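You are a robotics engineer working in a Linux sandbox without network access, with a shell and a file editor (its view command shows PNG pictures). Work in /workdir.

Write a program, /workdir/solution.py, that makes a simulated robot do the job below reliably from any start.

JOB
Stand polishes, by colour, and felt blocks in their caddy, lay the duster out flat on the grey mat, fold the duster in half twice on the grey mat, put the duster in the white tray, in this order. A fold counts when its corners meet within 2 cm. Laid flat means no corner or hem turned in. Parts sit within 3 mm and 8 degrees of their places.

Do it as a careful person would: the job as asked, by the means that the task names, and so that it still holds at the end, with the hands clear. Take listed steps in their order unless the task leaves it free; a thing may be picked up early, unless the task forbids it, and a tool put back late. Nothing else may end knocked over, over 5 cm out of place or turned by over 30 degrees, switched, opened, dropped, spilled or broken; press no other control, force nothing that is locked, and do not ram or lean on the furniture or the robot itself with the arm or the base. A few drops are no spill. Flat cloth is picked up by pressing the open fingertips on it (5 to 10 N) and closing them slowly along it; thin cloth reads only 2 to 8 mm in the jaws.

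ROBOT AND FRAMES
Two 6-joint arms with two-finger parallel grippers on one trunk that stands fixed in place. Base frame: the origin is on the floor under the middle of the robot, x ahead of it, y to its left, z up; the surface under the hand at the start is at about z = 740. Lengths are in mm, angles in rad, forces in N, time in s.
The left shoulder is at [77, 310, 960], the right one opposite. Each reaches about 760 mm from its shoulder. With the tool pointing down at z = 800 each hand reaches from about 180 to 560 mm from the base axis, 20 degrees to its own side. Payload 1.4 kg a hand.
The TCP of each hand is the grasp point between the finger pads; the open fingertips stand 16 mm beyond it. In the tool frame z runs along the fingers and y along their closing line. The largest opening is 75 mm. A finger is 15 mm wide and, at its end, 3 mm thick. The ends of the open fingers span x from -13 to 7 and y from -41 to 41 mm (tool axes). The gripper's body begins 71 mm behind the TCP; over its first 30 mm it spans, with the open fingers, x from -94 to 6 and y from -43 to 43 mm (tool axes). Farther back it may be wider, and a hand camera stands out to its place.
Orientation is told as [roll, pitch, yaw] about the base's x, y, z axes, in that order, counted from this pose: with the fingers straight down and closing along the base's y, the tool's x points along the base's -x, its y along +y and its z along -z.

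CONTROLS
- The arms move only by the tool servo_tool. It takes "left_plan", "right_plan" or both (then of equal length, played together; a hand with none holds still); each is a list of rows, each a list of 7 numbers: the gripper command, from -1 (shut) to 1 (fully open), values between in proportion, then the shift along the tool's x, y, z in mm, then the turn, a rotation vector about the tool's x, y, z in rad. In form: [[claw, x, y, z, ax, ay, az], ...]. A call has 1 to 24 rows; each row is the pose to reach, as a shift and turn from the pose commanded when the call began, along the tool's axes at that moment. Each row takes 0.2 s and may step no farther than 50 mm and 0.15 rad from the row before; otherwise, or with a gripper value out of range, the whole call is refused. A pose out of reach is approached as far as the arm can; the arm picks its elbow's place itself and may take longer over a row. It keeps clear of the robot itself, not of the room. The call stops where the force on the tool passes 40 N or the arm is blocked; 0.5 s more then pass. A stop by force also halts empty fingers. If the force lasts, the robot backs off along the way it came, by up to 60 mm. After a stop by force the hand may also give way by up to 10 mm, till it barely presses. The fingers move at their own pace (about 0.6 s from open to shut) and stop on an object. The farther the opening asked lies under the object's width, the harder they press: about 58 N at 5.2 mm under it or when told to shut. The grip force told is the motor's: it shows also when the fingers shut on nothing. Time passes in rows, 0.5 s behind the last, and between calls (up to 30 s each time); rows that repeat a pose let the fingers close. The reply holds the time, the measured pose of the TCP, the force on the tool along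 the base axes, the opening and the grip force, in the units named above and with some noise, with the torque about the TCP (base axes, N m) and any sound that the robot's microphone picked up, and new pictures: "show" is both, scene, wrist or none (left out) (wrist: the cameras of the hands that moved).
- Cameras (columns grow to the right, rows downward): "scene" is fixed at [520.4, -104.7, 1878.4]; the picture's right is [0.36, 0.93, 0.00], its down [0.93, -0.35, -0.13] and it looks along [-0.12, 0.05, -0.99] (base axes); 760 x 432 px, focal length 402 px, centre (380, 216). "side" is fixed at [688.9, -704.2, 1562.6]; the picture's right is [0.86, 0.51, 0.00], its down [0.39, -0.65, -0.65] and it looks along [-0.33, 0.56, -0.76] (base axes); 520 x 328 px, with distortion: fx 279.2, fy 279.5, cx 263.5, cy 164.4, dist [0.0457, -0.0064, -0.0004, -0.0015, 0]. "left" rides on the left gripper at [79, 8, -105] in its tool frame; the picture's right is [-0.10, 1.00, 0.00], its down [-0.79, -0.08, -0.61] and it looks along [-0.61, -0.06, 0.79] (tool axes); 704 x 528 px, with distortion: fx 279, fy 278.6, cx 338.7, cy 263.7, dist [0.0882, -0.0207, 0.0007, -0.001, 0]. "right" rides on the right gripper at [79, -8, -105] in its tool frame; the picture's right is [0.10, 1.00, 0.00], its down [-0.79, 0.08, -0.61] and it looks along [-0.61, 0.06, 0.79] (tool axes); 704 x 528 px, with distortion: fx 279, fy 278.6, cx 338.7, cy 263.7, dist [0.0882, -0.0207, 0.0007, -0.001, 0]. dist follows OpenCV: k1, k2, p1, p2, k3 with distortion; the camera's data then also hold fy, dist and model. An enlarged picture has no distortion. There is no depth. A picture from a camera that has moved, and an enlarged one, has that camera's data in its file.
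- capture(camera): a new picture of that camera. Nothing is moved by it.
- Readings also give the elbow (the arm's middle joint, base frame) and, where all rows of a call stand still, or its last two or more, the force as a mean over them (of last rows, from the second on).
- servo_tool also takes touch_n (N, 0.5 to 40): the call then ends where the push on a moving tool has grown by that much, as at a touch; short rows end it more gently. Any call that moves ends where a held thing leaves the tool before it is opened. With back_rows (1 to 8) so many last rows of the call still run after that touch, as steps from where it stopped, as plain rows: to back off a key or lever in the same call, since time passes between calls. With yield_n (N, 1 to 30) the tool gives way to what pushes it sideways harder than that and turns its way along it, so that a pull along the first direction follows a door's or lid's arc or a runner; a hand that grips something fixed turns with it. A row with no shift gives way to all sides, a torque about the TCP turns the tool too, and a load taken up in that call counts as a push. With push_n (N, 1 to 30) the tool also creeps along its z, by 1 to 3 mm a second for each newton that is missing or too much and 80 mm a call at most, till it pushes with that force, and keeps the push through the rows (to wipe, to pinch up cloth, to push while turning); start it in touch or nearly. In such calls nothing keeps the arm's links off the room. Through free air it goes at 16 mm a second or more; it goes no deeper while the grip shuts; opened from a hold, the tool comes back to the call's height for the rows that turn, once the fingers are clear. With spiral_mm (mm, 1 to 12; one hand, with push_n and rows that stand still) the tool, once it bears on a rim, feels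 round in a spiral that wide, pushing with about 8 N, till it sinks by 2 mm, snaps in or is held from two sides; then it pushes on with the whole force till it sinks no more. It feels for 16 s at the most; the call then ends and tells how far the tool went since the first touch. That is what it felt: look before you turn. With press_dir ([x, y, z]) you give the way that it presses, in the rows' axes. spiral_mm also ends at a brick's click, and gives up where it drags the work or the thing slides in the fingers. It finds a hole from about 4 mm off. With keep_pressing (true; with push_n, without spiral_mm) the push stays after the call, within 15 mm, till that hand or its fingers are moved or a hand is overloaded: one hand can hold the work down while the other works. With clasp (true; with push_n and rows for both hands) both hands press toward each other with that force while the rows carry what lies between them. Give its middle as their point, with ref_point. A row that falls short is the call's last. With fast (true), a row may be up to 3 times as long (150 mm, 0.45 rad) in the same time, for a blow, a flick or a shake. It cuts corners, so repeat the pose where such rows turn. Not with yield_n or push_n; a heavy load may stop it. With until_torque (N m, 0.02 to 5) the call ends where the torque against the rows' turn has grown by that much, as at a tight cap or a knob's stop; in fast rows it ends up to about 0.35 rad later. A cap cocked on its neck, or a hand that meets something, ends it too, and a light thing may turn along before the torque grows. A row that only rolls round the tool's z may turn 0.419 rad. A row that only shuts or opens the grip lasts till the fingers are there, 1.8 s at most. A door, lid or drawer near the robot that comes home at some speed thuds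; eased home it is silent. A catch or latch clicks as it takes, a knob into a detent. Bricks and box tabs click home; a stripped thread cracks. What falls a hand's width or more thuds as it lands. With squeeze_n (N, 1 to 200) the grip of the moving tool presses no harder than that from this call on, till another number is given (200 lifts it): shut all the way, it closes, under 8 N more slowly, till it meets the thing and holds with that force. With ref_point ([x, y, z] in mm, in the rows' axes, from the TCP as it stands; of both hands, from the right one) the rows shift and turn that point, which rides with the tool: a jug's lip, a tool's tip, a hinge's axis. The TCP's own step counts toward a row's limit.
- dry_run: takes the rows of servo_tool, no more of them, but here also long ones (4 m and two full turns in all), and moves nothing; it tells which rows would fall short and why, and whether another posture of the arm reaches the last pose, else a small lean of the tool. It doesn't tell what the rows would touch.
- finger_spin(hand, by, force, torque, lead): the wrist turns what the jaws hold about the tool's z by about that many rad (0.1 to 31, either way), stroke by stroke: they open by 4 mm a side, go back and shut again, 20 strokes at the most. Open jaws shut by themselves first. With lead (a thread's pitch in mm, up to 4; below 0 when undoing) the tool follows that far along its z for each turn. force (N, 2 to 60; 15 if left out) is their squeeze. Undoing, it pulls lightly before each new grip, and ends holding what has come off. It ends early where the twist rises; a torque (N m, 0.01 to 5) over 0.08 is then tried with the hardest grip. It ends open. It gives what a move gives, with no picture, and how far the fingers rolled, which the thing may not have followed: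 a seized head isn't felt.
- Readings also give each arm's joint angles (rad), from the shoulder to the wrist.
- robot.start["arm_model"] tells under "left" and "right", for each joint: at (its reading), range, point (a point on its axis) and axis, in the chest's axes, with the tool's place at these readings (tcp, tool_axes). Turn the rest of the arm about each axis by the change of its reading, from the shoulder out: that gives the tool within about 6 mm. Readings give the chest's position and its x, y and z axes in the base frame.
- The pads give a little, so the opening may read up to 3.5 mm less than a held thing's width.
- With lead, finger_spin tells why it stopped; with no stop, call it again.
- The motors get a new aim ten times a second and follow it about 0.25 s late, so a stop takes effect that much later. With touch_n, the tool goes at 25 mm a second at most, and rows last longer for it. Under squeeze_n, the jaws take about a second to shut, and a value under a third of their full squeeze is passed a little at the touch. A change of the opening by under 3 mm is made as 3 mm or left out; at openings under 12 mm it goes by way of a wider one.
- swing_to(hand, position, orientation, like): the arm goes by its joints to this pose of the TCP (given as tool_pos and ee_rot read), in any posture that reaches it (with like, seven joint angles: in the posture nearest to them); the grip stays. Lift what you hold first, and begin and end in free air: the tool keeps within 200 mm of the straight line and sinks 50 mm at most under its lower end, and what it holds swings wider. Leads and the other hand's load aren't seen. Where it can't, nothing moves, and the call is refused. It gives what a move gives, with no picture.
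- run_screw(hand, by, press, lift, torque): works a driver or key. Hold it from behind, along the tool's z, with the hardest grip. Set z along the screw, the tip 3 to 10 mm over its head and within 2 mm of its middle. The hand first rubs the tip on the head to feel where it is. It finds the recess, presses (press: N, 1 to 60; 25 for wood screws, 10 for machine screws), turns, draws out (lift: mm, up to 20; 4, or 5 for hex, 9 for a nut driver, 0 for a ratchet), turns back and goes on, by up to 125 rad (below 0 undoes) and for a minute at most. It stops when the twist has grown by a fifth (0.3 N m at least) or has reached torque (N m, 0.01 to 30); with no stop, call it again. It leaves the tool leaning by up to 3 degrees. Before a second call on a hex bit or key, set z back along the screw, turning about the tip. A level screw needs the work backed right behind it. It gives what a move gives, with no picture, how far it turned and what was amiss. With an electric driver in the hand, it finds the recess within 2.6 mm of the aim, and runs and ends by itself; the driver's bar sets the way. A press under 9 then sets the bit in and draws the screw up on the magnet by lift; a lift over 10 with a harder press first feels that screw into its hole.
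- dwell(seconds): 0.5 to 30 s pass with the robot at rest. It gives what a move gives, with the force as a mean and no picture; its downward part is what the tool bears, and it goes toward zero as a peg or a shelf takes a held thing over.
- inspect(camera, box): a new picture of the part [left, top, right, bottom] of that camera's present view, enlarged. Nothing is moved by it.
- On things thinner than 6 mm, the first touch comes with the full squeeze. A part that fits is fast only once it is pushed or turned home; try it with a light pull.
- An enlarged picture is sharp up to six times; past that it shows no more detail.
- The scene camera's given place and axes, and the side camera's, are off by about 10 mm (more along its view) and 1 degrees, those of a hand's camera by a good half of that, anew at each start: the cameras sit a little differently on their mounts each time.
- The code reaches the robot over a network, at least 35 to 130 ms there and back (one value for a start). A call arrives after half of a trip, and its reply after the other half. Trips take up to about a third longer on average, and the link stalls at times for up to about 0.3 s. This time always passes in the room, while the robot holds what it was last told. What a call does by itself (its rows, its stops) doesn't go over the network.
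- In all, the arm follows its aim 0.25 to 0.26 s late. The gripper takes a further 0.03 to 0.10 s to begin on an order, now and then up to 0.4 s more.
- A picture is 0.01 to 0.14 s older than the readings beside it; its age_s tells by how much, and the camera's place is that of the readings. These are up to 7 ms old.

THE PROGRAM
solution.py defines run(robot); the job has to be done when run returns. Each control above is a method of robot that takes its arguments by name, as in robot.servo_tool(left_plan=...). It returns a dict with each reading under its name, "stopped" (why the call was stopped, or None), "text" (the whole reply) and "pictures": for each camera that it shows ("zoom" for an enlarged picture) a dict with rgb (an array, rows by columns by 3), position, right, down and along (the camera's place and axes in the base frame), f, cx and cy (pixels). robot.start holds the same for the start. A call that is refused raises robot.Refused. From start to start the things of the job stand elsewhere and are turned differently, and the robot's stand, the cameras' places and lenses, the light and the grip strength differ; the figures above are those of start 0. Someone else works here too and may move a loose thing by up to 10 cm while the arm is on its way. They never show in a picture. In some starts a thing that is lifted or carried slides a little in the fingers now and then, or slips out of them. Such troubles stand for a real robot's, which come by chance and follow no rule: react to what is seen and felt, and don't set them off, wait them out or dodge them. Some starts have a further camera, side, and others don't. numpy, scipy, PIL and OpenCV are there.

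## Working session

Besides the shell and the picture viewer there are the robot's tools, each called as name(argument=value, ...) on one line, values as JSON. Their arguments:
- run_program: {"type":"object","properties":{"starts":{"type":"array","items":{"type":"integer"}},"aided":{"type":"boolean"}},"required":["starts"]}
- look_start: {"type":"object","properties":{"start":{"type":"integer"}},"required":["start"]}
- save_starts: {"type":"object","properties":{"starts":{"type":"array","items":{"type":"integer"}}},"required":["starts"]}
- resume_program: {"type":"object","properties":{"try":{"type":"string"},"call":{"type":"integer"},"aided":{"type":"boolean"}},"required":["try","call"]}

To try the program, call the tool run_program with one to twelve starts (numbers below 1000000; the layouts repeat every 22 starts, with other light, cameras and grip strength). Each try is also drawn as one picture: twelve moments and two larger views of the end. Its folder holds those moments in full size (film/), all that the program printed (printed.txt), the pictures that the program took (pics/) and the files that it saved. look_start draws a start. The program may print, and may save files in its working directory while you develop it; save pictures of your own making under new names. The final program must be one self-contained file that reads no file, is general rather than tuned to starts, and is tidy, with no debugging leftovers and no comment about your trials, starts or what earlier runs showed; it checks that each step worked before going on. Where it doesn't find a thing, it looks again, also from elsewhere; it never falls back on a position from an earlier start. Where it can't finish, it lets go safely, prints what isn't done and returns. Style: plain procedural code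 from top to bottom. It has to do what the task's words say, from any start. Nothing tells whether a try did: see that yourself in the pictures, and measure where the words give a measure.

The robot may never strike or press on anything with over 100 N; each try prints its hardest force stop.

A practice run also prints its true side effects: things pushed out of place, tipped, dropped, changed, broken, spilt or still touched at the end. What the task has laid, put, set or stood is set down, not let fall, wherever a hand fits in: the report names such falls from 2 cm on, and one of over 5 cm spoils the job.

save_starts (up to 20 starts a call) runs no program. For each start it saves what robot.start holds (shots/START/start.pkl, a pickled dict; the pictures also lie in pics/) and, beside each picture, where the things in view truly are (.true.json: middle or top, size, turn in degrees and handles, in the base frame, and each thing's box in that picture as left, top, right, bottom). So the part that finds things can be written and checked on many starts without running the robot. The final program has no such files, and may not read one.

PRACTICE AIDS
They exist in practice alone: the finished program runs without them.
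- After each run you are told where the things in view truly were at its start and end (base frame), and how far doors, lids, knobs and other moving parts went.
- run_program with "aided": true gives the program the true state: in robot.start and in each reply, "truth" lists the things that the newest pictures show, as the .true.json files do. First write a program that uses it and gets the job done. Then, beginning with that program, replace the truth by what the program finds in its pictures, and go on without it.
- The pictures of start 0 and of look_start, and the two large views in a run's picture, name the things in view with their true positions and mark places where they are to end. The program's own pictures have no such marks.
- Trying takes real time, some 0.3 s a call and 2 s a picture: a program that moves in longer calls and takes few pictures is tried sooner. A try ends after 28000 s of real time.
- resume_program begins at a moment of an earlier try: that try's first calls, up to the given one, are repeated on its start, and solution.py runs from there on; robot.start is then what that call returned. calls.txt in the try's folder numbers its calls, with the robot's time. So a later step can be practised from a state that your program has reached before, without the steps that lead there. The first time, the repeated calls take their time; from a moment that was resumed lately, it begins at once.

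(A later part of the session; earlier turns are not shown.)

View /workdir/out/a.png

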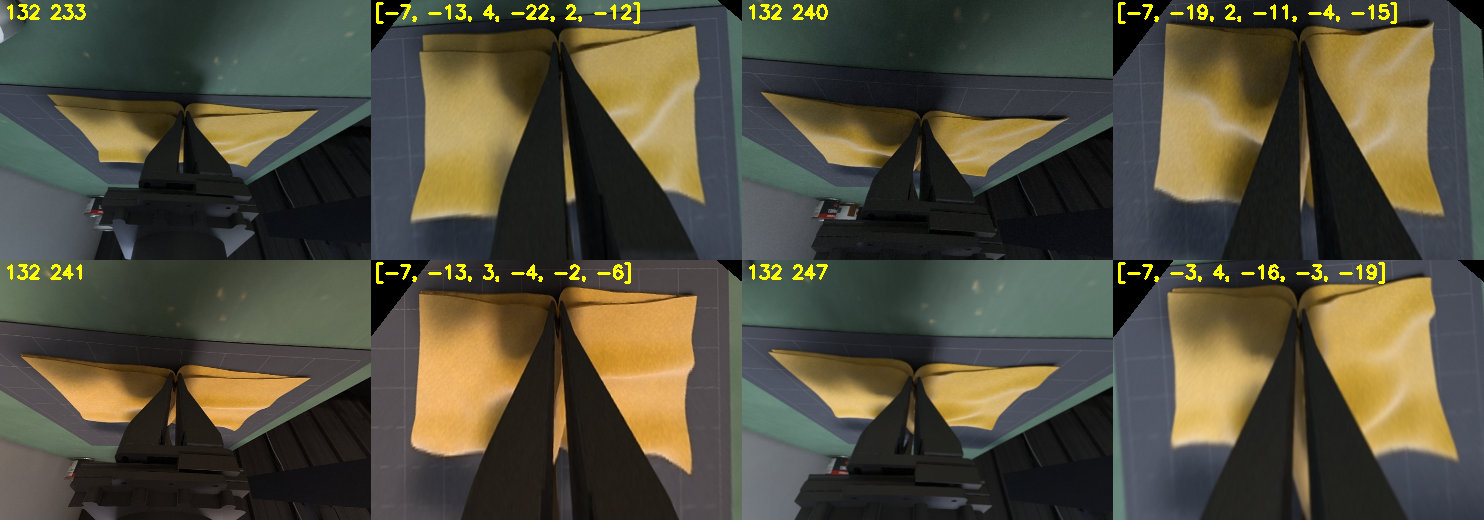

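```bash
cd /workdir/dev; wc -l src/*.py; cat src/77_laying_out.py
```

```text
    41 src/00_head.py
    81 src/10_geometry.py
   130 src/20_arm.py
   120 src/30_motion.py
    67 src/33_clearance.py
    22 src/35_touch.py
   146 src/40_camera.py
   161 src/50_calibration.py
   178 src/58_parts_models.py
   170 src/60_parts_survey.py
   164 src/62_parts_planning.py
   197 src/64_parts_handling.py
   126 src/70_duster_vision.py
   125 src/75_duster_handling.py
   138 src/77_laying_out.py
   224 src/80_folding.py
   158 src/85_tray.py
    41 src/90_run.py
  2289 total


# ---------------------------------------------------------------- laying the duster out

SWINGS = (0, 0.3, -0.3, 0.6, -0.6, 0.9, 1.2)
DRAG_OPENING = 40.0


def on_mat(points, margin):
    return np.abs(apply(inverse(STATE["mat"]), np.c_[points, np.zeros(len(points))])[:, :2]).max() < MAT_HALF - margin


def spot_near(outline, corner, yaw, margin):
    """The place nearest to a corner where both open fingertips stand on the cloth and on the bench."""
    soles = [along * direction(yaw) + aside * DRAG_OPENING / 2 * direction(yaw + np.pi / 2)
             for along in (0, 10) for aside in (-1, 1)]
    polygon = np.maximum(outline[::3], [STATE["mat"][0, 3] - MAT_HALF - 18, -np.inf]).astype(np.float32)
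    offsets = plan_grid((-120, -120), (120, 120), 0, 3)[..., :2].reshape(-1, 2)
    spots = (corner + offset for offset in offsets[np.argsort(np.linalg.norm(offsets, axis=1))])
    return next((spot for spot in spots
                 if all(cv2.pointPolygonTest(polygon, (spot + sole).tolist(), True) > margin for sole in soles)), corner)


def dragging_path(hand, start, end, yaws):
    """Workable poses along a straight line, all with one tilt; or None."""
    for tilt in TILTS:
        path = [tip_pose(at(start + (end - start) * part, CLOTH_Z), yaws[0] + (yaws[1] - yaws[0]) * part, tilt)
                for part in np.linspace(0, 1, 5)]
        if workable(hand, path[::-1], DRAG_OPENING):
            return path
    return None


def drag(cloth, paths, height=20, beyond=0):
    """Pinch the duster, draw it along and set it down; coming back from beyond the end lays the leading hem outward."""
    if pinch(cloth, {hand: path[0] for hand, path in paths.items()}, DRAG_OPENING):
        lifted = {}
        for hand, path in paths.items():
            last = shifted(path[-1], beyond * unit(path[-1][:3, 3] - path[0][:3, 3] + 0.01 * UP))
            lifted[hand] = [shifted(path[0], UP * 20), *(shifted(tool, UP * height) for tool in [*path[1:], last]),
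                            shifted(last, UP * 20), shifted(path[-1], UP * 4)]
        move(lifted, 18)
        let_go(*paths, opening=DRAG_OPENING)


def lift_corners_onto_mat(cloth, margin):
    """Carry the two corners that face the mat over its edge, which would turn them under."""
    edge = STATE["mat"][1, 3] - MAT_HALF
    yaws = {hand: [-SIDE[hand] * turn for turn in (1.3, 0.8, 0.4)] for hand in HANDS}
    for beyond in (150, 110, 75, 50):
        paths = {}
        for hand, corner in zip(HANDS, cloth["corners"][[3, 2]]):
            starts = ((spot_near(cloth["outline"], corner, yaw, margin), yaw) for yaw in yaws[hand])
            tries = (dragging_path(hand, start, np.maximum(start, [0, edge + beyond]), (yaw, yaw)) for start, yaw in starts)
            paths[hand] = next((path for path in tries if path), None)
        if whole(paths) and gap_between_arms({hand: path[0] for hand, path in paths.items()}, DRAG_OPENING) > 25:
            return drag(cloth, paths, 34, 14)
    drag_by_edge(cloth)


def drag_by_edge(cloth):
    """Pinch the middle of the edge that leads the way to the mat's middle and draw the duster there."""
    middle = STATE["mat"][:2, 3]
    way = 1 if middle[1] > cloth["middle"][1] else -1
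    edge, inward = middle_of(cloth["sides"][1 + way])
    start = edge + 22 * inward
    end = np.array([np.clip(start[0], middle[0] - 50, middle[0]), middle[1] + way * (DUSTER_SIZE / 2 - 22)])
    for share, swing, hand in itertools.product((1, 0.75, 0.5, 0.3), (0, 0.25, 0.5), HANDS):
        yaws = [-SIDE[hand] * (np.pi / 2 - swing) + wrapped(turn, np.pi) for turn in (heading(inward) + np.pi / 2, 0)]
        path = dragging_path(hand, start, start + (end - start) * share, yaws)
        if path:
            return drag(cloth, {hand: path})
    raise Unfinished("the duster lies out of reach")


def pull_corners(cloth, force):
    """Stroke a left and a right corner out to where they belong when the duster lies flat on the mat."""
    corners, middle = cloth["corners"], STATE["mat"][:2, 3] + [np.clip(440 - STATE["mat"][0, 3], -10, 10), 0]
    turn = np.clip(turn_of(corners), -0.04, 0.04)
    goals = middle + np.clip(corners.mean(0) - middle, -8, 8) + 1.02 * SQUARE @ rot(UP * turn)[:2, :2].T
    outward = ((goals - corners) * SQUARE).sum(1) / np.linalg.norm(SQUARE[0])
    need = outward + 0.5 * np.linalg.norm(goals - corners, axis=1)
    paths = {}
    for hand, choices in (("right", (0, 1)), ("left", (3, 2))):
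        for k, swing in itertools.product(sorted(choices, key=lambda k: -need[k]), SWINGS):
            inset = 24 * unit(unit(corners[k - 1] - corners[k]) + unit(corners[k - 3] - corners[k]))
            spots = np.linspace(corners[k] + inset, goals[k] - 24 * unit(SQUARE[k]), 3)
            if need[k] > -3 and hand not in paths and whole({hand: (path := sliding_path(hand, spots, swing))}):
                paths[hand] = path
    if paths:
        stroke(paths, force=force)


def free_corner(cloth):
    """Lift the duster near its worst corner till that hangs open, and lay it down trailing."""
    corners = cloth["corners"]
    k = np.argmin([np.linalg.norm(corners - corner, axis=1).sum() - blunt for corner, blunt in zip(corners, bluntness(cloth))])
    proper = corners[k - 1] + corners[k - 3] - corners[k - 2]
    inward = unit(corners[k - 2] - proper)
    depth = np.clip(2 * np.linalg.norm(cloth["outline"] - proper, axis=1).min() + 35, 80, 150)
    marks = [(0.6, 0.6), (0.7, 1.15), (1.1, 0.8), (1.5, 0.35), (1.7, 0.15)]
    for hand in sorted(HANDS, key=lambda hand: -SIDE[hand] * proper[1]):
        for swing in SWINGS:
            spot = proper + inward * depth
            yaw = bearing_to(hand, spot) - SIDE[hand] * swing
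            path = [nearest_workable(hand, at(spot, CLOTH_Z), yaw, 0.5, DRAG_OPENING)]
            path += [nearest_workable(hand, at(proper + inward * depth * far, MAT_Z + depth * high), yaw, 0.5, 0, inward, 0)
                     for far, high in marks]
            if whole({hand: path}):
                if pinch(cloth, {hand: path[0]}, DRAG_OPENING):
                    move({hand: path[1:]}, 14)
                    let_go(hand)
                return


def lay_out():
    """Bring the duster to lie flat and square on the mat; gives its description."""
    steps = []
    while len(steps) < 20:
        cloth = see_duster()
        log_cloth(cloth, steps)
        middle, pulls = STATE["mat"][:2, 3], len(list(itertools.takewhile("pull".__eq__, steps[::-1])))
        slack = 1 + (pulls >= 3) + 2 * (len(steps) >= 14)
        if lies_flat(cloth, slack) and on_mat(cloth["outline"], 4) and abs(turn_of(cloth["corners"])) < 0.12:
            return cloth
        if cloth["corners"][2:, 1].min() < middle[1] - MAT_HALF + 12 and steps.count("lift") < 3:
            lift_corners_onto_mat(cloth, 9 + 5 * steps.count("lift"))
            steps.append("lift")
        elif abs(cloth["middle"][1] - middle[1]) > 90 and steps.count("drag") < 3:
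            drag_by_edge(cloth)
            steps.append("drag")
        elif pulls >= 4 and (max(bluntness(cloth)) > 10 or cloth["area"] < 0.88 * DUSTER_SIZE ** 2):
            free_corner(cloth)
            steps.append("free")
        else:
            pull_corners(cloth, STROKE_FORCE + 2 * np.clip(pulls - 2, 0, 4))
            steps.append("pull")
    raise Unfinished("the duster will not lie flat")
```

```bash
cd /workdir/dev; cat src/80_folding.py
```

```text
# ---------------------------------------------------------------- folding

FOLD_OPENING = 46.0


def spans(view, tool):
    """How far the duster reaches to the left and to the right of fingers that stand on its edge."""
    frame = flat_pose(apply(tool, tip_point(1)), 0, yaw_of(tool))
    plan = from_above(view, yellowness(log_colours(view)), apply(frame, plan_grid((4, -185), (24, 186), CLOTH_Z, 1.0)))[0]
    bare = plan < np.percentile(plan, [4, 65]) @ [0.7, 0.3]
    return np.array([75 + np.median(bare[:, 185 + 75 * way::way].argmax(1)) for way in (1, -1)])


def took_evenly(cloth, hand, tool, slack):
    """Whether a hand holds a ridge that it drew in from both sides; a low hand camera cannot tell."""
    if not has_cloth(hand):
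        return False
    if apply(tool @ ARMS[hand]["mount"], [0, 0, 0])[2] < MAT_Z + 65:
        return True
    taken = spans(cloth["view"], tool) - spans(hand_view(hand), where(hand))
    log_taken(cloth, {hand: taken})
    return 5 - 1.5 * slack < taken.min() and taken.max() < 26 + slack


def lay_over(cloth, paths, opening, forces, slack):
    """Pinch the middles of two edges and carry them along their paths; undo the pinch if it is poor.

    An empty pinch is put down to friction in the joints, and that hand presses harder from then on.
    """
    tools = {hand: path[0] for hand, path in paths.items()}
    if not come_over(cloth, tools, opening):
        return False
    take_ridge(tools, opening, forces)
    for hand in tools:
        if not has_cloth(hand):
            ARMS[hand]["friction"] = min(ARMS[hand]["friction"] + 3, 9)
    if not all([took_evenly(cloth, hand, tool, slack) for hand, tool in tools.items()]):
        spread_ridge(tools, 68)
        withdraw(*tools)
        return False
    move({hand: path[1:] for hand, path in paths.items()}, 16)
    log_down()
    return True


def fold_once(cloth, attempt):
    """Pinch both ends of the middle line, let the halves hang together and lay them down.

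    The half whose hem bulges goes beneath, so that it shows along the open side and
    can be pinched there for the second fold. Gives the side that is open (1 near,
    -1 far), or None if a hand got no good hold.
    """
    sides = cloth["sides"]
    way = 1 if bulges(sides[1]).mean() > bulges(sides[3]).mean() else -1
    across = unit(cloth["corners"][2:].mean(0) - cloth["corners"][:2].mean(0))
    trailing = way * left_of(across)
    shift = STATE["mat"][:2, 3] + [TUNE["e1"] if way > 0 else -125, 0] - cloth["middle"]
    descent = [(230, 163), (215, 143), (175, 128), (115, 98), (60, 53), (25, 23), (0, 10)]
    for stretch in (1.0, 0.9, 0.8):
        paths = {}
        for hand, side in (("right", sides[0]), ("left", sides[2])):
            inward = -SIDE[hand] * across
            start = middle_of(side)[0] + (9 + 3 * (attempt % 3)) * inward + TUNE["o1"] * (hand == "right") * left_of(across)
            down = [at(start + shift + trailing * stretch * left, MAT_Z + high) for left, high in descent]
            up = [at(start, 800), at(start, 860), (at(start, 905) + down[0]) / 2]
            paths[hand] = [nearest_workable(hand, at(start, CLOTH_Z), heading(inward), 0.35, FOLD_OPENING),
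                           *(nearest_workable(hand, spot, heading(inward), 0.35, 30, trailing, lean)
                             for spot, lean in zip(up + down, [0.1] * 3 + [TUNE["l1"]] * 7))]
        if whole(paths):
            forces = dict.fromkeys(HANDS, PINCH_FORCE + attempt % 2)
            if not lay_over(cloth, paths, 42 + 5 * (attempt > 0), forces, attempt):
                return None
            let_go(*HANDS)
            return way
    raise Unfinished("the duster lies out of reach")


def slide_strip(cloth, way, along, turn):
    """Turn the once-folded duster under a fingertip at either end, and bring it to the middle of the mat."""
    middle = STATE["mat"][:2, 3]
    shift = np.array([np.clip(445, middle[0] - 15, middle[0] + 20), np.clip(-10, middle[1] - 95, middle[1] + 95)]) - cloth["middle"]
    choices = []
    for hand in HANDS:
        lever = SIDE[hand] * (112 * along - way * 50 * left_of(along))
        spots = [cloth["middle"] + shift * [min(1, 2.5 * part), part ** 3] + rot(UP * turn * part)[:2, :2] @ lever
                 for part in np.linspace(0, 1, 9)]
        paths = [(swing, sliding_path(hand, spots, swing)) for swing in (0, 0.4, -0.4, 0.8, -0.8, 1.2)]
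        choices.append([(swing, path) for swing, path in paths if whole({hand: path})])

    def merit(pair):
        apart = min(gap_between_arms({hand: path[k] for hand, (_, path) in zip(HANDS, pair)}, 0) for k in (6, 8))
        return min(apart, 70) - 12 * sum(abs(swing) for swing, _ in pair)

    if not all(choices):
        raise Unfinished("the folded duster lies out of reach")
    stroke({hand: path for hand, (_, path) in zip(HANDS, max(itertools.product(*choices), key=merit))})


def turn_strip(cloth, way):
    """Slide the once-folded duster round by a quarter turn, its open side to the right."""
    along = direction(np.pi / 2)
    for _ in range(4):
        axis = np.linalg.svd(cloth["outline"] - cloth["outline"].mean(0), full_matrices=False)[2][0]
        along = axis * np.sign(axis @ along)
        turn = wrapped((way + 1) * np.pi / 2 - heading(along), 2 * np.pi)
        log_turn(turn, cloth)
        if abs(turn) < 0.25 and on_mat(cloth["outline"], -8):
            return
        slide_strip(cloth, way, along, turn)
        along, cloth = direction(heading(along) + 0.6 * turn), see_duster()
    raise Unfinished("the folded duster could not be turned on the mat")


def smooth_strip(cloth):
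    """Stroke both ends of the once-folded duster outward."""
    ahead = unit(cloth["sides"][0][-1] - cloth["sides"][0][0])
    paths = {}
    for hand, side in (("right", cloth["sides"][1]), ("left", cloth["sides"][3])):
        start = middle_of(side)[0] + SIDE[hand] * (55 * ahead + 25 * left_of(ahead))
        tries = (sliding_path(hand, np.linspace(start, start - SIDE[hand] * 28 * ahead, 3), swing) for swing in (0.4, 0.8, 0, 1.2))
        paths[hand] = next((path for path in tries if whole({hand: path})), None)
    if whole(paths):
        stroke(paths)


def draw_hand(hand, shift):
    """Shift a hand by a level distance, against whatever drags on it."""
    aim = shifted(read_pose(hand), at(shift, 0))
    follow({hand: [shifted(ARMS[hand]["command"], at(shift, 0))]}, 6)
    settle({hand: aim}, 1.5, 2)


def corner_step(outline, ahead):
    """The layer's corner that stands out on the open side, and how far the foremost corner lies ahead and left of it."""
    axes = np.c_[ahead, left_of(ahead)]
    straggler = outline[(outline @ axes @ [0.25, -1]).argmax()]
    steps = (outline[np.linalg.norm(outline - straggler, axis=1) < 65] - straggler) @ axes
    return straggler, steps[(steps @ [1, -0.45]).argmax()]


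def even_corners(ahead):
    """An outer layer bellies at the crease and falls short. Pin its corner and draw the held crease back."""
    for attempt in range(3):
        straggler, step = corner_step(see_duster()["outline"], ahead)
        log_step(step, straggler)
        spot = at(straggler - 9 * ahead + 4 * left_of(ahead), CLOTH_Z)
        pins = (nearest_workable("left", spot, heading(ahead) - turn, 0.6) for turn in (1.57, 1.3, 1.0, 0.7))
        pin = next((pin for pin in pins if pin is not None), None)
        if np.linalg.norm(step) < 12 or step.min() < 4 or pin is None or attempt == 2:
            return
        if attempt == 0:
            set_jaws({"left": 30}, 4)
            aside = shifted(where("left"), UP * 45)
            move({"left": [aside]}, 15)
            set_jaws({"left": 0})
        aside = shifted(aside, at(ahead * 70 * (attempt == 0), 0))
        move({"left": [aside, shifted(pin, UP * 45)]}, 25)
        press_down({"left": pin}, {"left": 6})
        draw_hand("right", -ahead * min(8 + step.mean(), 36))
        log_pull(0)
        move({"left": [shifted(pin, UP * 45), aside]}, 20)


def fold_again(cloth, attempt):
    """Pinch the strip at the middle of its open side and of its crease, let it hang and lay it toward the robot.

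    The way down is shallow, so that the hanging ends trail and are drawn out straight.
    """
    sides, middle = cloth["sides"], STATE["mat"][:2, 3]
    ahead = unit(sides[0][-1] - sides[0][0])
    shift = np.array([max(middle[0] - 130, 335) - cloth["middle"][0], max(0, middle[1] - 65 - cloth["middle"][1])])
    descent = [(300, 168), (300, 150), (150, 120), (80, 95), (35, 60), (10, 30), (0, 11)]
    for stretch in (1.0, 0.9, 0.8):
        paths = {}
        for hand, side, depth, along, tilt, last_lean in (("left", sides[2], TUNE["ci"], TUNE["ol"], 0.7, TUNE["ll"]),
                                                          ("right", sides[0], TUNE["oi"], TUNE["or"], TUNE["tr"], TUNE["lr"])):
            inward = -SIDE[hand] * left_of(ahead)
            start = middle_of(side)[0] + (depth + 2 * attempt) * inward + along * ahead
            down = [at(start + shift + ahead * stretch * left, MAT_Z + high) for left, high in descent]
            up = [at(start, 795), at(start + 20 * ahead, 850)]
            paths[hand] = [nearest_workable(hand, at(start, CLOTH_Z + (hand == "left")), heading(inward), tilt, FOLD_OPENING),
                           *(nearest_workable(hand, spot, heading(inward), tilt, 0, ahead, lean)
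                             for spot, lean in zip(up + down, [0, 0.1, 0.2] + [last_lean] * 6))]
        if whole(paths):
            if not lay_over(cloth, paths, FOLD_OPENING, {"left": TUNE["fl"], "right": TUNE["fr"]}, 4 + 3 * attempt):
                return False
            even_corners(ahead)
            let_go(*HANDS)
            return True
    raise Unfinished("the folded duster lies out of reach")


def is_folded(cloth, length, breadth):
    """Whether the outline is a well filled rectangle of about this size."""
    size = np.sort(cv2.minAreaRect(cloth["outline"].astype(np.float32))[1])[::-1]
    return np.abs(size - [length, breadth]).max() < 28 and cloth["area"] > 0.8 * size.prod()


def make_first_fold():
    """Lay the duster out and fold it in half; a poor pinch is undone, and the duster smoothed again."""
    for attempt in range(8):
        cloth = lay_out()
        way = fold_once(cloth, attempt)
        if way:
            cloth = see_duster()
            if not is_folded(cloth, DUSTER_SIZE, DUSTER_SIZE / 2):
                raise Unfinished("the first fold is askew")
            return turn_strip(cloth, way)
    raise Unfinished("the hands get no even hold of the duster")


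def make_second_fold():
    for attempt in range(4):
        if fold_again(see_duster(), attempt):
            if not is_folded(see_duster(), DUSTER_SIZE / 2, DUSTER_SIZE / 2):
                raise Unfinished("the second fold is askew")
            return
        smooth_strip(see_duster())
    raise Unfinished("the hands get no even hold of the folded duster")


TUNE = {"e1": 50, "l1": 0.7, "ci": 6, "oi": 8, "ol": -2.5, "or": 0, "ll": 0.3, "lr": 0.6, "o1": 1.5, "fl": 9, "fr": 7, "d": 38, "gf": 6, "H": 88, "adv": 0, "cl": -0.5, "rub": 0, "pin": 8, "tr": 0.3}
```

```bash
cd /workdir/dev; cat src/75_duster_handling.py; cat src/70_duster_vision.py; cat src/90_run.py; cat full.py; cat ../solution.py; cat lg2.sh
```

```text
# ---------------------------------------------------------------- handling cloth

TILTS = np.arange(0.4, 0.73, 0.04)
PINCH_FORCE = 5.5
STROKE_FORCE = 4.0
CLOTH_FRICTION = 0.65


def leaned(tool, about, toward, angle):
    """The tool swung about a place, so that its fingers point more toward a level direction."""
    pivot = pose(place=about)
    return nudged(pivot, np.r_[0, 0, 0, np.cross(-UP, at(toward, 0)) * angle]) @ inverse(pivot) @ tool


def nearest_workable(hand, spot, yaw, tilt, opening=0, toward=(1, 0), lean=None):
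    """The workable pose with the fingertips at a spot whose tilt and lean are nearest to the wish; or None."""
    leans = [0.0] if lean is None else np.arange(-0.6, 1.45, 0.1)
    changes = np.arange(-0.2, 0.41, 0.05 if lean is None else 0.1)
    for angle, change in sorted(itertools.product(leans, changes), key=lambda o: abs(o[0] - (lean or 0)) + 2 * abs(o[1])):
        tool = leaned(tip_pose(spot, yaw, tilt + change), spot, toward, angle)
        if workable(hand, [tool], opening):
            return tool
    return None


def whole(paths):
    """Whether every hand has a pose for every step."""
    return all(path is not None and all(tool is not None for tool in path) for path in paths.values())


def hover(tools, opening):
    """Bring hands over their places from their own sides, the fingers set."""
    set_jaws({hand: opening for hand in tools})
    apart = 25 * (len(tools) - 1)
    for height, aside in ((900, 2 * apart), (815, 0.6 * apart)):
        travel({hand: raised(hand, shifted(tool, [0, SIDE[hand] * aside, 0]), height) for hand, tool in tools.items()})


def press_down(tools, forces):
    """Set fingertips down on cloth from just above, and press."""
    move({hand: [shifted(tool, UP * 12)] for hand, tool in tools.items()}, 20)
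    settle({hand: reading_for(hand, shifted(tool, UP * 12)) for hand, tool in tools.items()}, 1.5, 2)
    follow({hand: [reading_for(hand, tool), pressing(hand, tool, forces[hand])] for hand, tool in tools.items()}, 8)


def has_cloth(hand):
    return width(hand) > 1.0


def take_ridge(tools, opening, forces):
    """Press, shut the fingers slowly while the push eases, and lift the ridge between them a little."""
    press_down(tools, forces)
    shares = np.r_[np.linspace(0, 1, int(opening / 4.5) + 1)[1:], 1, 1]
    play({hand: [pressing(hand, tool, forces[hand] * (1 - 0.35 * share)) for share in shares] for hand, tool in tools.items()},
         {hand: opening * (1 - shares) for hand in tools})
    move({hand: [shifted(tool, UP * 15)] for hand, tool in tools.items()}, 10)


def spread_ridge(tools, opening):
    """Undo a pinch: press lightly, open the fingers along the cloth and lift them off."""
    follow({hand: [pressing(hand, tool, PINCH_FORCE)] for hand, tool in tools.items()}, 8)
    set_jaws({hand: opening for hand in tools}, int(opening / 7))
    move({hand: [shifted(tool, UP * 22)] for hand, tool in tools.items()}, 12)


def come_over(cloth, tools, opening):
    """Bring the hands over the duster; withdraw them again if it has moved meanwhile."""
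    hover(tools, opening)
    if has_moved(cloth):
        withdraw(*tools)
        return False
    return True


def pinch(cloth, tools, opening):
    """Pinch the duster up with each hand, trying again where one gets none; else all withdraw."""
    if not come_over(cloth, tools, opening):
        return False
    empty = tools
    for deeper, force in ((0, PINCH_FORCE), (5, PINCH_FORCE + 3), (9, PINCH_FORCE)):
        empty = {hand: shifted(tools[hand], at(direction(yaw_of(tools[hand])) * deeper, 0)) for hand in empty}
        take_ridge(empty, opening, dict.fromkeys(empty, force))
        log_pinch(empty)
        empty = [hand for hand in tools if not has_cloth(hand)]
        if not empty:
            return True
        spread_ridge({hand: tools[hand] for hand in empty}, opening)
    spread_ridge(tools, opening)
    withdraw(*tools)
    return False


def let_go(*hands, opening=30):
    """Open the fingers where they are, draw them up out of the cloth and take the arms away."""
    set_jaws({hand: opening for hand in hands}, int(opening / 7))
    withdraw(*hands)


def withdraw(*hands):
    tools = {hand: where(hand) for hand in hands}
    apart = 50 * (len(hands) - 1)
    move({hand: [shifted(tool, UP * 35), raised(hand, shifted(tool, [0, SIDE[hand] * apart, 0]), tool[2, 3] + 100)]
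          for hand, tool in tools.items()}, 15)
    park(*hands)


def sliding_path(hand, spots, swing, opening=0):
    """Poses that draw the fingertips through some spots, pointing away from the shoulder but for a swing."""
    return [nearest_workable(hand, at(spot, CLOTH_Z), bearing_to(hand, spot) - SIDE[hand] * swing, 0.5, opening)
            for spot in spots]


def stroke(paths, opening=0, force=STROKE_FORCE):
    """Slide cloth along under the pressed fingertips."""
    firsts = {hand: path[0] for hand, path in paths.items()}
    hover(firsts, opening)
    press_down(firsts, dict.fromkeys(paths, force))
    tips = {hand: np.array([apply(tool, [0, 0, TIP_REACH])[:2] for tool in path]) for hand, path in paths.items()}
    follow({hand: [pressing(hand, tool, force, CLOTH_FRICTION * step / max(np.linalg.norm(step), 4))
                   for tool, step in zip(path, np.gradient(tips[hand], axis=0))] for hand, path in paths.items()}, 10)
    log_stroke(paths)
    move({hand: [path[-1]] for hand, path in paths.items()}, 8)
    withdraw(*paths)
# ---------------------------------------------------------------- seeing the duster

CLOTH_Z = 743.0
DUSTER_SIZE = 300.0
SQUARE = np.array([[-1, -1], [1, -1], [1, 1], [-1, 1]]) * DUSTER_SIZE / 2


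def yellowness(logs):
    """High on the duster; low on bench, mat, tray and robot."""
    return np.minimum(logs[..., 1] - logs[..., 2], 4 * (logs[..., 0] - logs[..., 1]) + 1.2)


def cloth_outline(view, low, high, step=1.0, z=CLOTH_Z):
    """The outline of the largest yellow patch in a rectangle, or None."""
    points = plan_grid(low, high, z, step)
    plan, seen = from_above(view, yellowness(log_colours(view)), points)
    clear = plan[seen & (plan > 0.7)]
    if len(clear) * step ** 2 < 4000:
        return None
    mask = (seen & (plan > max(0.55, 0.5 * np.median(clear)))).astype(np.uint8)
    mask = cv2.morphologyEx(mask, cv2.MORPH_OPEN, np.ones((3, 3), np.uint8))
    contour = max(cv2.findContours(mask, cv2.RETR_EXTERNAL, cv2.CHAIN_APPROX_NONE)[0], key=cv2.contourArea)[:, 0]
    outline = points[contour[:, 1], contour[:, 0], :2]
    return outline if area_of(outline) > 0 else outline[::-1]


def area_of(outline):
    x, y = np.asarray(outline).T
    return (x @ np.roll(y, -1) - y @ np.roll(x, -1)) / 2


def corner_indices(outline):
    """Where along an outline the corners of the largest quadrilateral inside it lie."""
    hull = np.sort(cv2.convexHull(outline.astype(np.float32), returnPoints=False).ravel())
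    points = outline[hull]
    best = (0, None)
    for i, j in itertools.combinations(range(len(hull)), 2):
        chord, offsets = points[j] - points[i], points - points[i]
        heights = chord[0] * offsets[:, 1] - chord[1] * offsets[:, 0]
        if np.ptp(heights) > best[0]:
            best = (np.ptp(heights), [i, j, heights.argmin(), heights.argmax()])
    return np.sort(hull[best[1]])


def describe_cloth(outline):
    """Corners and sides of an outline, counter-clockwise from the near right corner."""
    marks = corner_indices(outline)
    marks = np.roll(marks, -outline[marks].sum(1).argmin())
    sides = [np.roll(outline, -a, axis=0)[:(b - a) % len(outline) + 1] for a, b in zip(marks, np.roll(marks, -1))]
    return {"outline": outline, "corners": outline[marks], "sides": sides, "area": area_of(outline),
            "middle": outline[marks].mean(0)}


def see_duster():
    """Find the duster on the bench with the scene camera and describe it from close up."""
    middle = STATE["mat"][:2, 3]
    for _ in range(2):
        outline = cloth_outline(scene_view(), middle + [-270, -760], middle + [380, 400], 3.0)
        if outline is not None:
            low, high = outline.min(0) - 20, outline.max(0) + 20
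            view = scene_view(low, high)
            outline = cloth_outline(view, low, high)
        if outline is not None:
            return dict(describe_cloth(outline), view=view)
        park(*HANDS)
    raise Unfinished("the duster is not to be seen")


def has_moved(cloth):
    """Whether the duster now shows where it did not lie before."""
    points = plan_grid(cloth["outline"].min(0) - 120, cloth["outline"].max(0) + 120, CLOTH_Z, 4.0)
    view = scene_view()
    plan, seen = from_above(view, yellowness(log_colours(view)), points)
    polygon = cloth["outline"][::3].astype(np.float32)
    return sum(-120 < cv2.pointPolygonTest(polygon, point.tolist(), True) < -7 for point in points[seen & (plan > 0.8)][:, :2]) > 60


def point_of(side, mark):
    """The point of a side that lies level with a mark, along the side."""
    return side[np.argsort(np.abs((side - mark) @ unit(side[-1] - side[0])))[:7]].mean(0)


def middle_of(side):
    """The middle of a side and the inward normal there."""
    return point_of(side, (side[0] + side[-1]) / 2), left_of(unit(side[-1] - side[0]))


def left_of(v):
    return np.array([-v[1], v[0]])


def bulges(side):
    """How far the points of a side stand out from the straight line between its corners."""
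    return (side[0] - side) @ left_of(unit(side[-1] - side[0]))


def turn_of(corners):
    """The turn of the square that best fits four corners."""
    return np.angle((corners - corners.mean(0)) @ [1, 1j] @ (SQUARE @ [1, -1j]))


def bluntness(cloth):
    """How far each corner falls short of the point where its two edges would meet."""
    shortfalls = []
    for k in range(4):
        lines = []
        for side in (cloth["sides"][k], cloth["sides"][k - 1][::-1]):
            reach = np.linalg.norm(side - side[0], axis=1)
            piece = side[(reach > 35) & (reach < 90)]
            if len(piece) < 5:
                return [DUSTER_SIZE] * 4
            lines.append((piece.mean(0), np.linalg.svd(piece - piece.mean(0), full_matrices=False)[2][0]))
        (a, along_a), (b, along_b) = lines
        meeting = a + along_a * np.linalg.lstsq(np.c_[along_a, -along_b], b - a, rcond=None)[0][0]
        shortfalls.append(np.linalg.norm(cloth["outline"] - meeting, axis=1).min())
    return shortfalls


def lies_flat(cloth, slack=1):
    """Whether the outline is that of the whole duster, with no corner or hem turned in."""
    corners = cloth["corners"]
    lengths = np.linalg.norm(corners - np.roll(corners, 1, axis=0), axis=1)
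    diagonals = np.linalg.norm(corners[:2] - corners[2:], axis=1)
    return (lengths.min() > DUSTER_SIZE - 7 * slack and diagonals.min() > DUSTER_SIZE * 2 ** 0.5 - 10 * slack
            and cloth["area"] > (0.985 - 0.02 * slack) * DUSTER_SIZE ** 2 and max(bluntness(cloth)) < 8
            and max(np.abs(bulges(side)).max() for side in cloth["sides"]) < 12 + 2 * slack)


# ---------------------------------------------------------------- the job

def calibrate():
    for hand in HANDS:
        set_up_arm(hand)
    park(*HANDS)
    calibrate_scene_camera()
    for hand in HANDS:
        calibrate_arm(hand)
    centre_frame()


def let_go_safely():
    """Lower whatever a hand still holds till it touches, open the fingers and fold the arms back."""
    for hand in HANDS:
        if 1 < width(hand) < 70 and ARMS[hand]["opening"] < width(hand):
            tool = where(hand)
            move({hand: [shifted(tool, UP * (MAT_Z + TIP_REACH + 8 - tool[2, 3]))]}, 8, touch_n=10)
            set_jaws({hand: min(width(hand) + 20, FULL_OPENING)}, 4)
            withdraw(hand)
    park(*HANDS)


def run(robot):
    STATE.clear()
    STATE.update(robot=robot, reply=robot.start)
    steps = [("find the mat", calibrate),
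             ("stand the polishes and felt blocks in the caddy", stock_caddy),
             ("lay the duster out and fold it in half", make_first_fold),
             ("fold it in half again", make_second_fold),
             ("put it in the tray", put_in_tray)]
    for done, (_, step) in enumerate(steps):
        try:
            step()
        except (Unfinished, robot.Refused) as trouble:
            print(f"Stopped: {trouble}. Not done: {'; '.join(name for name, _ in steps[done:])}.")
            let_go_safely()
            return
    print("Done: the caddy is stocked and the duster lies in the tray, folded twice.")
from e16 import *
def nop(*a,**k): pass
core.log=nop;core.log_fit=nop;core.log_aim=nop;core.log_stroke=nop
def wrap(name,before=None,after=None):
    f=getattr(core,name)
    def g(*a,**k):
        if before: before(*a,**k)
        r=f(*a,**k)
        if after: after(r,*a,**k)
        return r
    setattr(core,name,g)
def trayA(): w=direction(true_tray()[1]+np.pi/2);return np.array([w,left_of(w)]).T
def b_again(d,n):
    keep('turned',d);c0=corners()[IX][:,:2];ax=unit(d['sides'][0][-1]-d['sides'][0][0]);A=REC['A']=np.c_[ax,left_of(ax)];log('TB0',I(np.array([c0[1]-c0[0],c0[3]-c0[2]])@A))
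def a_again(r,d,n):
    if r: d=see_duster();log('F2',rel3(REC['A'],corners()));keep('fold2',d)
def a_lay(d): log('LAY',''.join(s[0] for s in REC['nlay']),'%.3f'%REC['layA']);keep('laid',d)
def a_rim(d,*a): log('RIM',rel3(trayA(),corners()));keep('staged',d);REC['t0']=true_tray()[0]
def a_tray(r,*a):
    d=see_duster();t=true_tray()[0];A=trayA();o=(d['outline']-t)@A;log('TR',rel3(A,corners()),'box',I([o.min(0),o.max(0)]),'tray',I(t-REC['t0']));keep('tray',d)
def log_slide(turn,shift): REC['sl']=REC.get('sl','')+' %.1f'%turn
def log_clamp(n=0):
    if 'sl' in REC: log('SL',REC.pop('sl'),'CL',rel3(trayA()),width('right'),'hands',n)
    else: log('IN',rel3(trayA()))
core.log_slide=log_slide;core.log_clamp=log_clamp
wrap('fold_again',b_again,a_again);wrap('lay_out',None,a_lay);wrap('bring_to_rim',None,a_rim);wrap('lift_into_tray',None,a_tray)
wrap('calibrate',None,lambda r:save('cal'));wrap('stock_caddy',None,lambda r:(save('stocked'),log('PARTS %.0f'%STATE['robot'].t)))
wrap('move_part',lambda plan,c,f:REC.__setitem__('pm',REC.get('pm',0)+1))
def go(robot,limit=1150):
    LIMIT[0]=limit;core.run(Spy(robot));log('moves',REC.get('pm'))
def tbs(A): c0=tb()[IX][:,:2];return I(np.array([c0[1]-c0[0],c0[3]-c0[2]])@A)
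def b_back(d): ax=unit(d['sides'][0][-1]-d['sides'][0][0]);REC['A']=np.c_[ax,left_of(ax)];keep('strip',d);log('TB-',tbs(REC['A']))
def log_back(n):
    t=apply(where('left'),[7,0,16])[:2]
    if n: log('TB+',tbs(REC['A']),'moved',I((t-REC['t'])@REC['A']))
    REC['t']=t
core.log_turn=lambda t,d:log('TURN %.2f'%t,on_mat(d['outline'],-8))
def margin(d,name):
    v=d['view'];e,i=middle_of(d['sides'][0]);F=flat_pose(e,0,heading(i))
    g=from_above(v,v['rgb'],apply(F,plan_grid((-12,-165),(165,165),743,.8)))[0][...,0].astype(float)
    SN[0]+=1;cv2.imwrite('s%02d_%s.png'%(SN[0],name),np.clip((g-np.median(g[30:150]))*4+150,0,255).astype(np.uint8).T)
def variant(vs):
    import os
    for k,v in enumerate(vs):
        try: os.mkdir('/workdir/dev/lock/%d'%k)
        except FileExistsError: continue
        core.TUNE.update(v);log('VAR',v);return v
    raise RuntimeError('no variant left')
def wpic(h,name):
    im=hand_view(h)['rgb'][60:400,170:510,::-1];SN[0]+=1;cv2.imwrite('s%02d_w%s%s.png'%(SN[0],h[0],name),im)
def diag(r,cloth,paths,opening,forces,slack):
    bad=REC.pop('empty',None)
    if r or not bad or REC.get('diag') or cloth['area']<7e4: return
    REC['diag']=1;h=bad;T=paths[h][0];spot=apply(T,[7,0,16])
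    for name,op,lean,f in (('same',42,0,5.5),('op48',48,0,5.5),('r+',42,.06,5.5),('r-',42,-.06,5.5),('f11',42,0,11)):
        t=leaned(T,spot,unit(T[:2,1]),lean)
        if name=='same': hover({h:t},op)
        set_jaws({h:op});press_down({h:t},{h:f});W=where(h);wpic(h,name);z=apply(W,[7,0,16])[2]
        take_ridge({h:t},op,{h:f});log('DIAG',h,name,'z %.1f roll %.3f'%(z,W[2,1]),'w',width(h));wpic(h,name+'up');spread_ridge({h:t},60)
    withdraw(h)
def a_took(r,cloth,hand,tool,slack):
    if not has_cloth(hand): REC['empty']=hand;log('EMPTY',hand)
wrap('took_evenly',None,a_took)

def quick(robot,table,limit=900):
    import glob,pickle
    LIMIT[0]=limit;pos=np.array(robot.start['pictures']['scene']['position'])
    for f in sorted(glob.glob('/workdir/runs/1[2-9]*/stocked.pkl'))[::-1]:
        if np.abs(np.array(pickle.load(open(f,'rb'))[0]['scene']['position'])-pos).max()<.01: break
    else: raise RuntimeError('no calibration')
    n=int(f.split('start')[1].split('/')[0]);load(None,f);STATE.update(robot=Spy(robot),reply=robot.start)
    for h in HANDS: ARMS[h].update(command=read_pose(h),opening=75)
    core.TUNE.update(table.get(n,{}));log('VAR',table.get(n));park(*HANDS)
    try: core.make_first_fold();core.make_second_fold();core.put_in_tray()
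    except Unfinished as e: log('STOP',e)

def log_lag(hand): pass
def a_cal(r): log('FRAME',I(STATE['mat'][:2,3]-STATE['robot'].truth['grey mat']['top'][:2]))
wrap('calibrate',None,a_cal)
def a_settle(r,aims,*a): REC['lag']={h:gap(read_pose(h),ARMS[h]['command'])[2] for h in aims}
wrap('settle',None,a_settle)
wrap('lay_over',None,lambda r,*a:None)
def a_ridge(r,tools,opening,forces):
    if opening>41: log('LAG',*['%s%.0f'%(h[0],REC['lag'][h]) for h in tools])
wrap('take_ridge',None,a_ridge)
import sys; sys.path.insert(0,'/workdir/dev')
from full import *
@guarded
def run(robot):
    v=[{'oi':8},{'oi':8},{'oi':6}]*4
    import os
    for k in range(12):
        try: os.mkdir('/workdir/dev/lock/%d'%k);break
        except FileExistsError: continue
    core.TUNE.update(v[k]);log('VAR',v[k]);go(robot)
for d in $(ls -d /workdir/runs/$1_* | sort -t t -k3 -n); do echo "== ${d##*start}: $(grep -E "$2" $d/dev.txt | grep -v saved | sed 's/^\[[0-9]* [0-9]*\] //' | cut -c1-${3:-110} | tr '\n' '|')"; done
```

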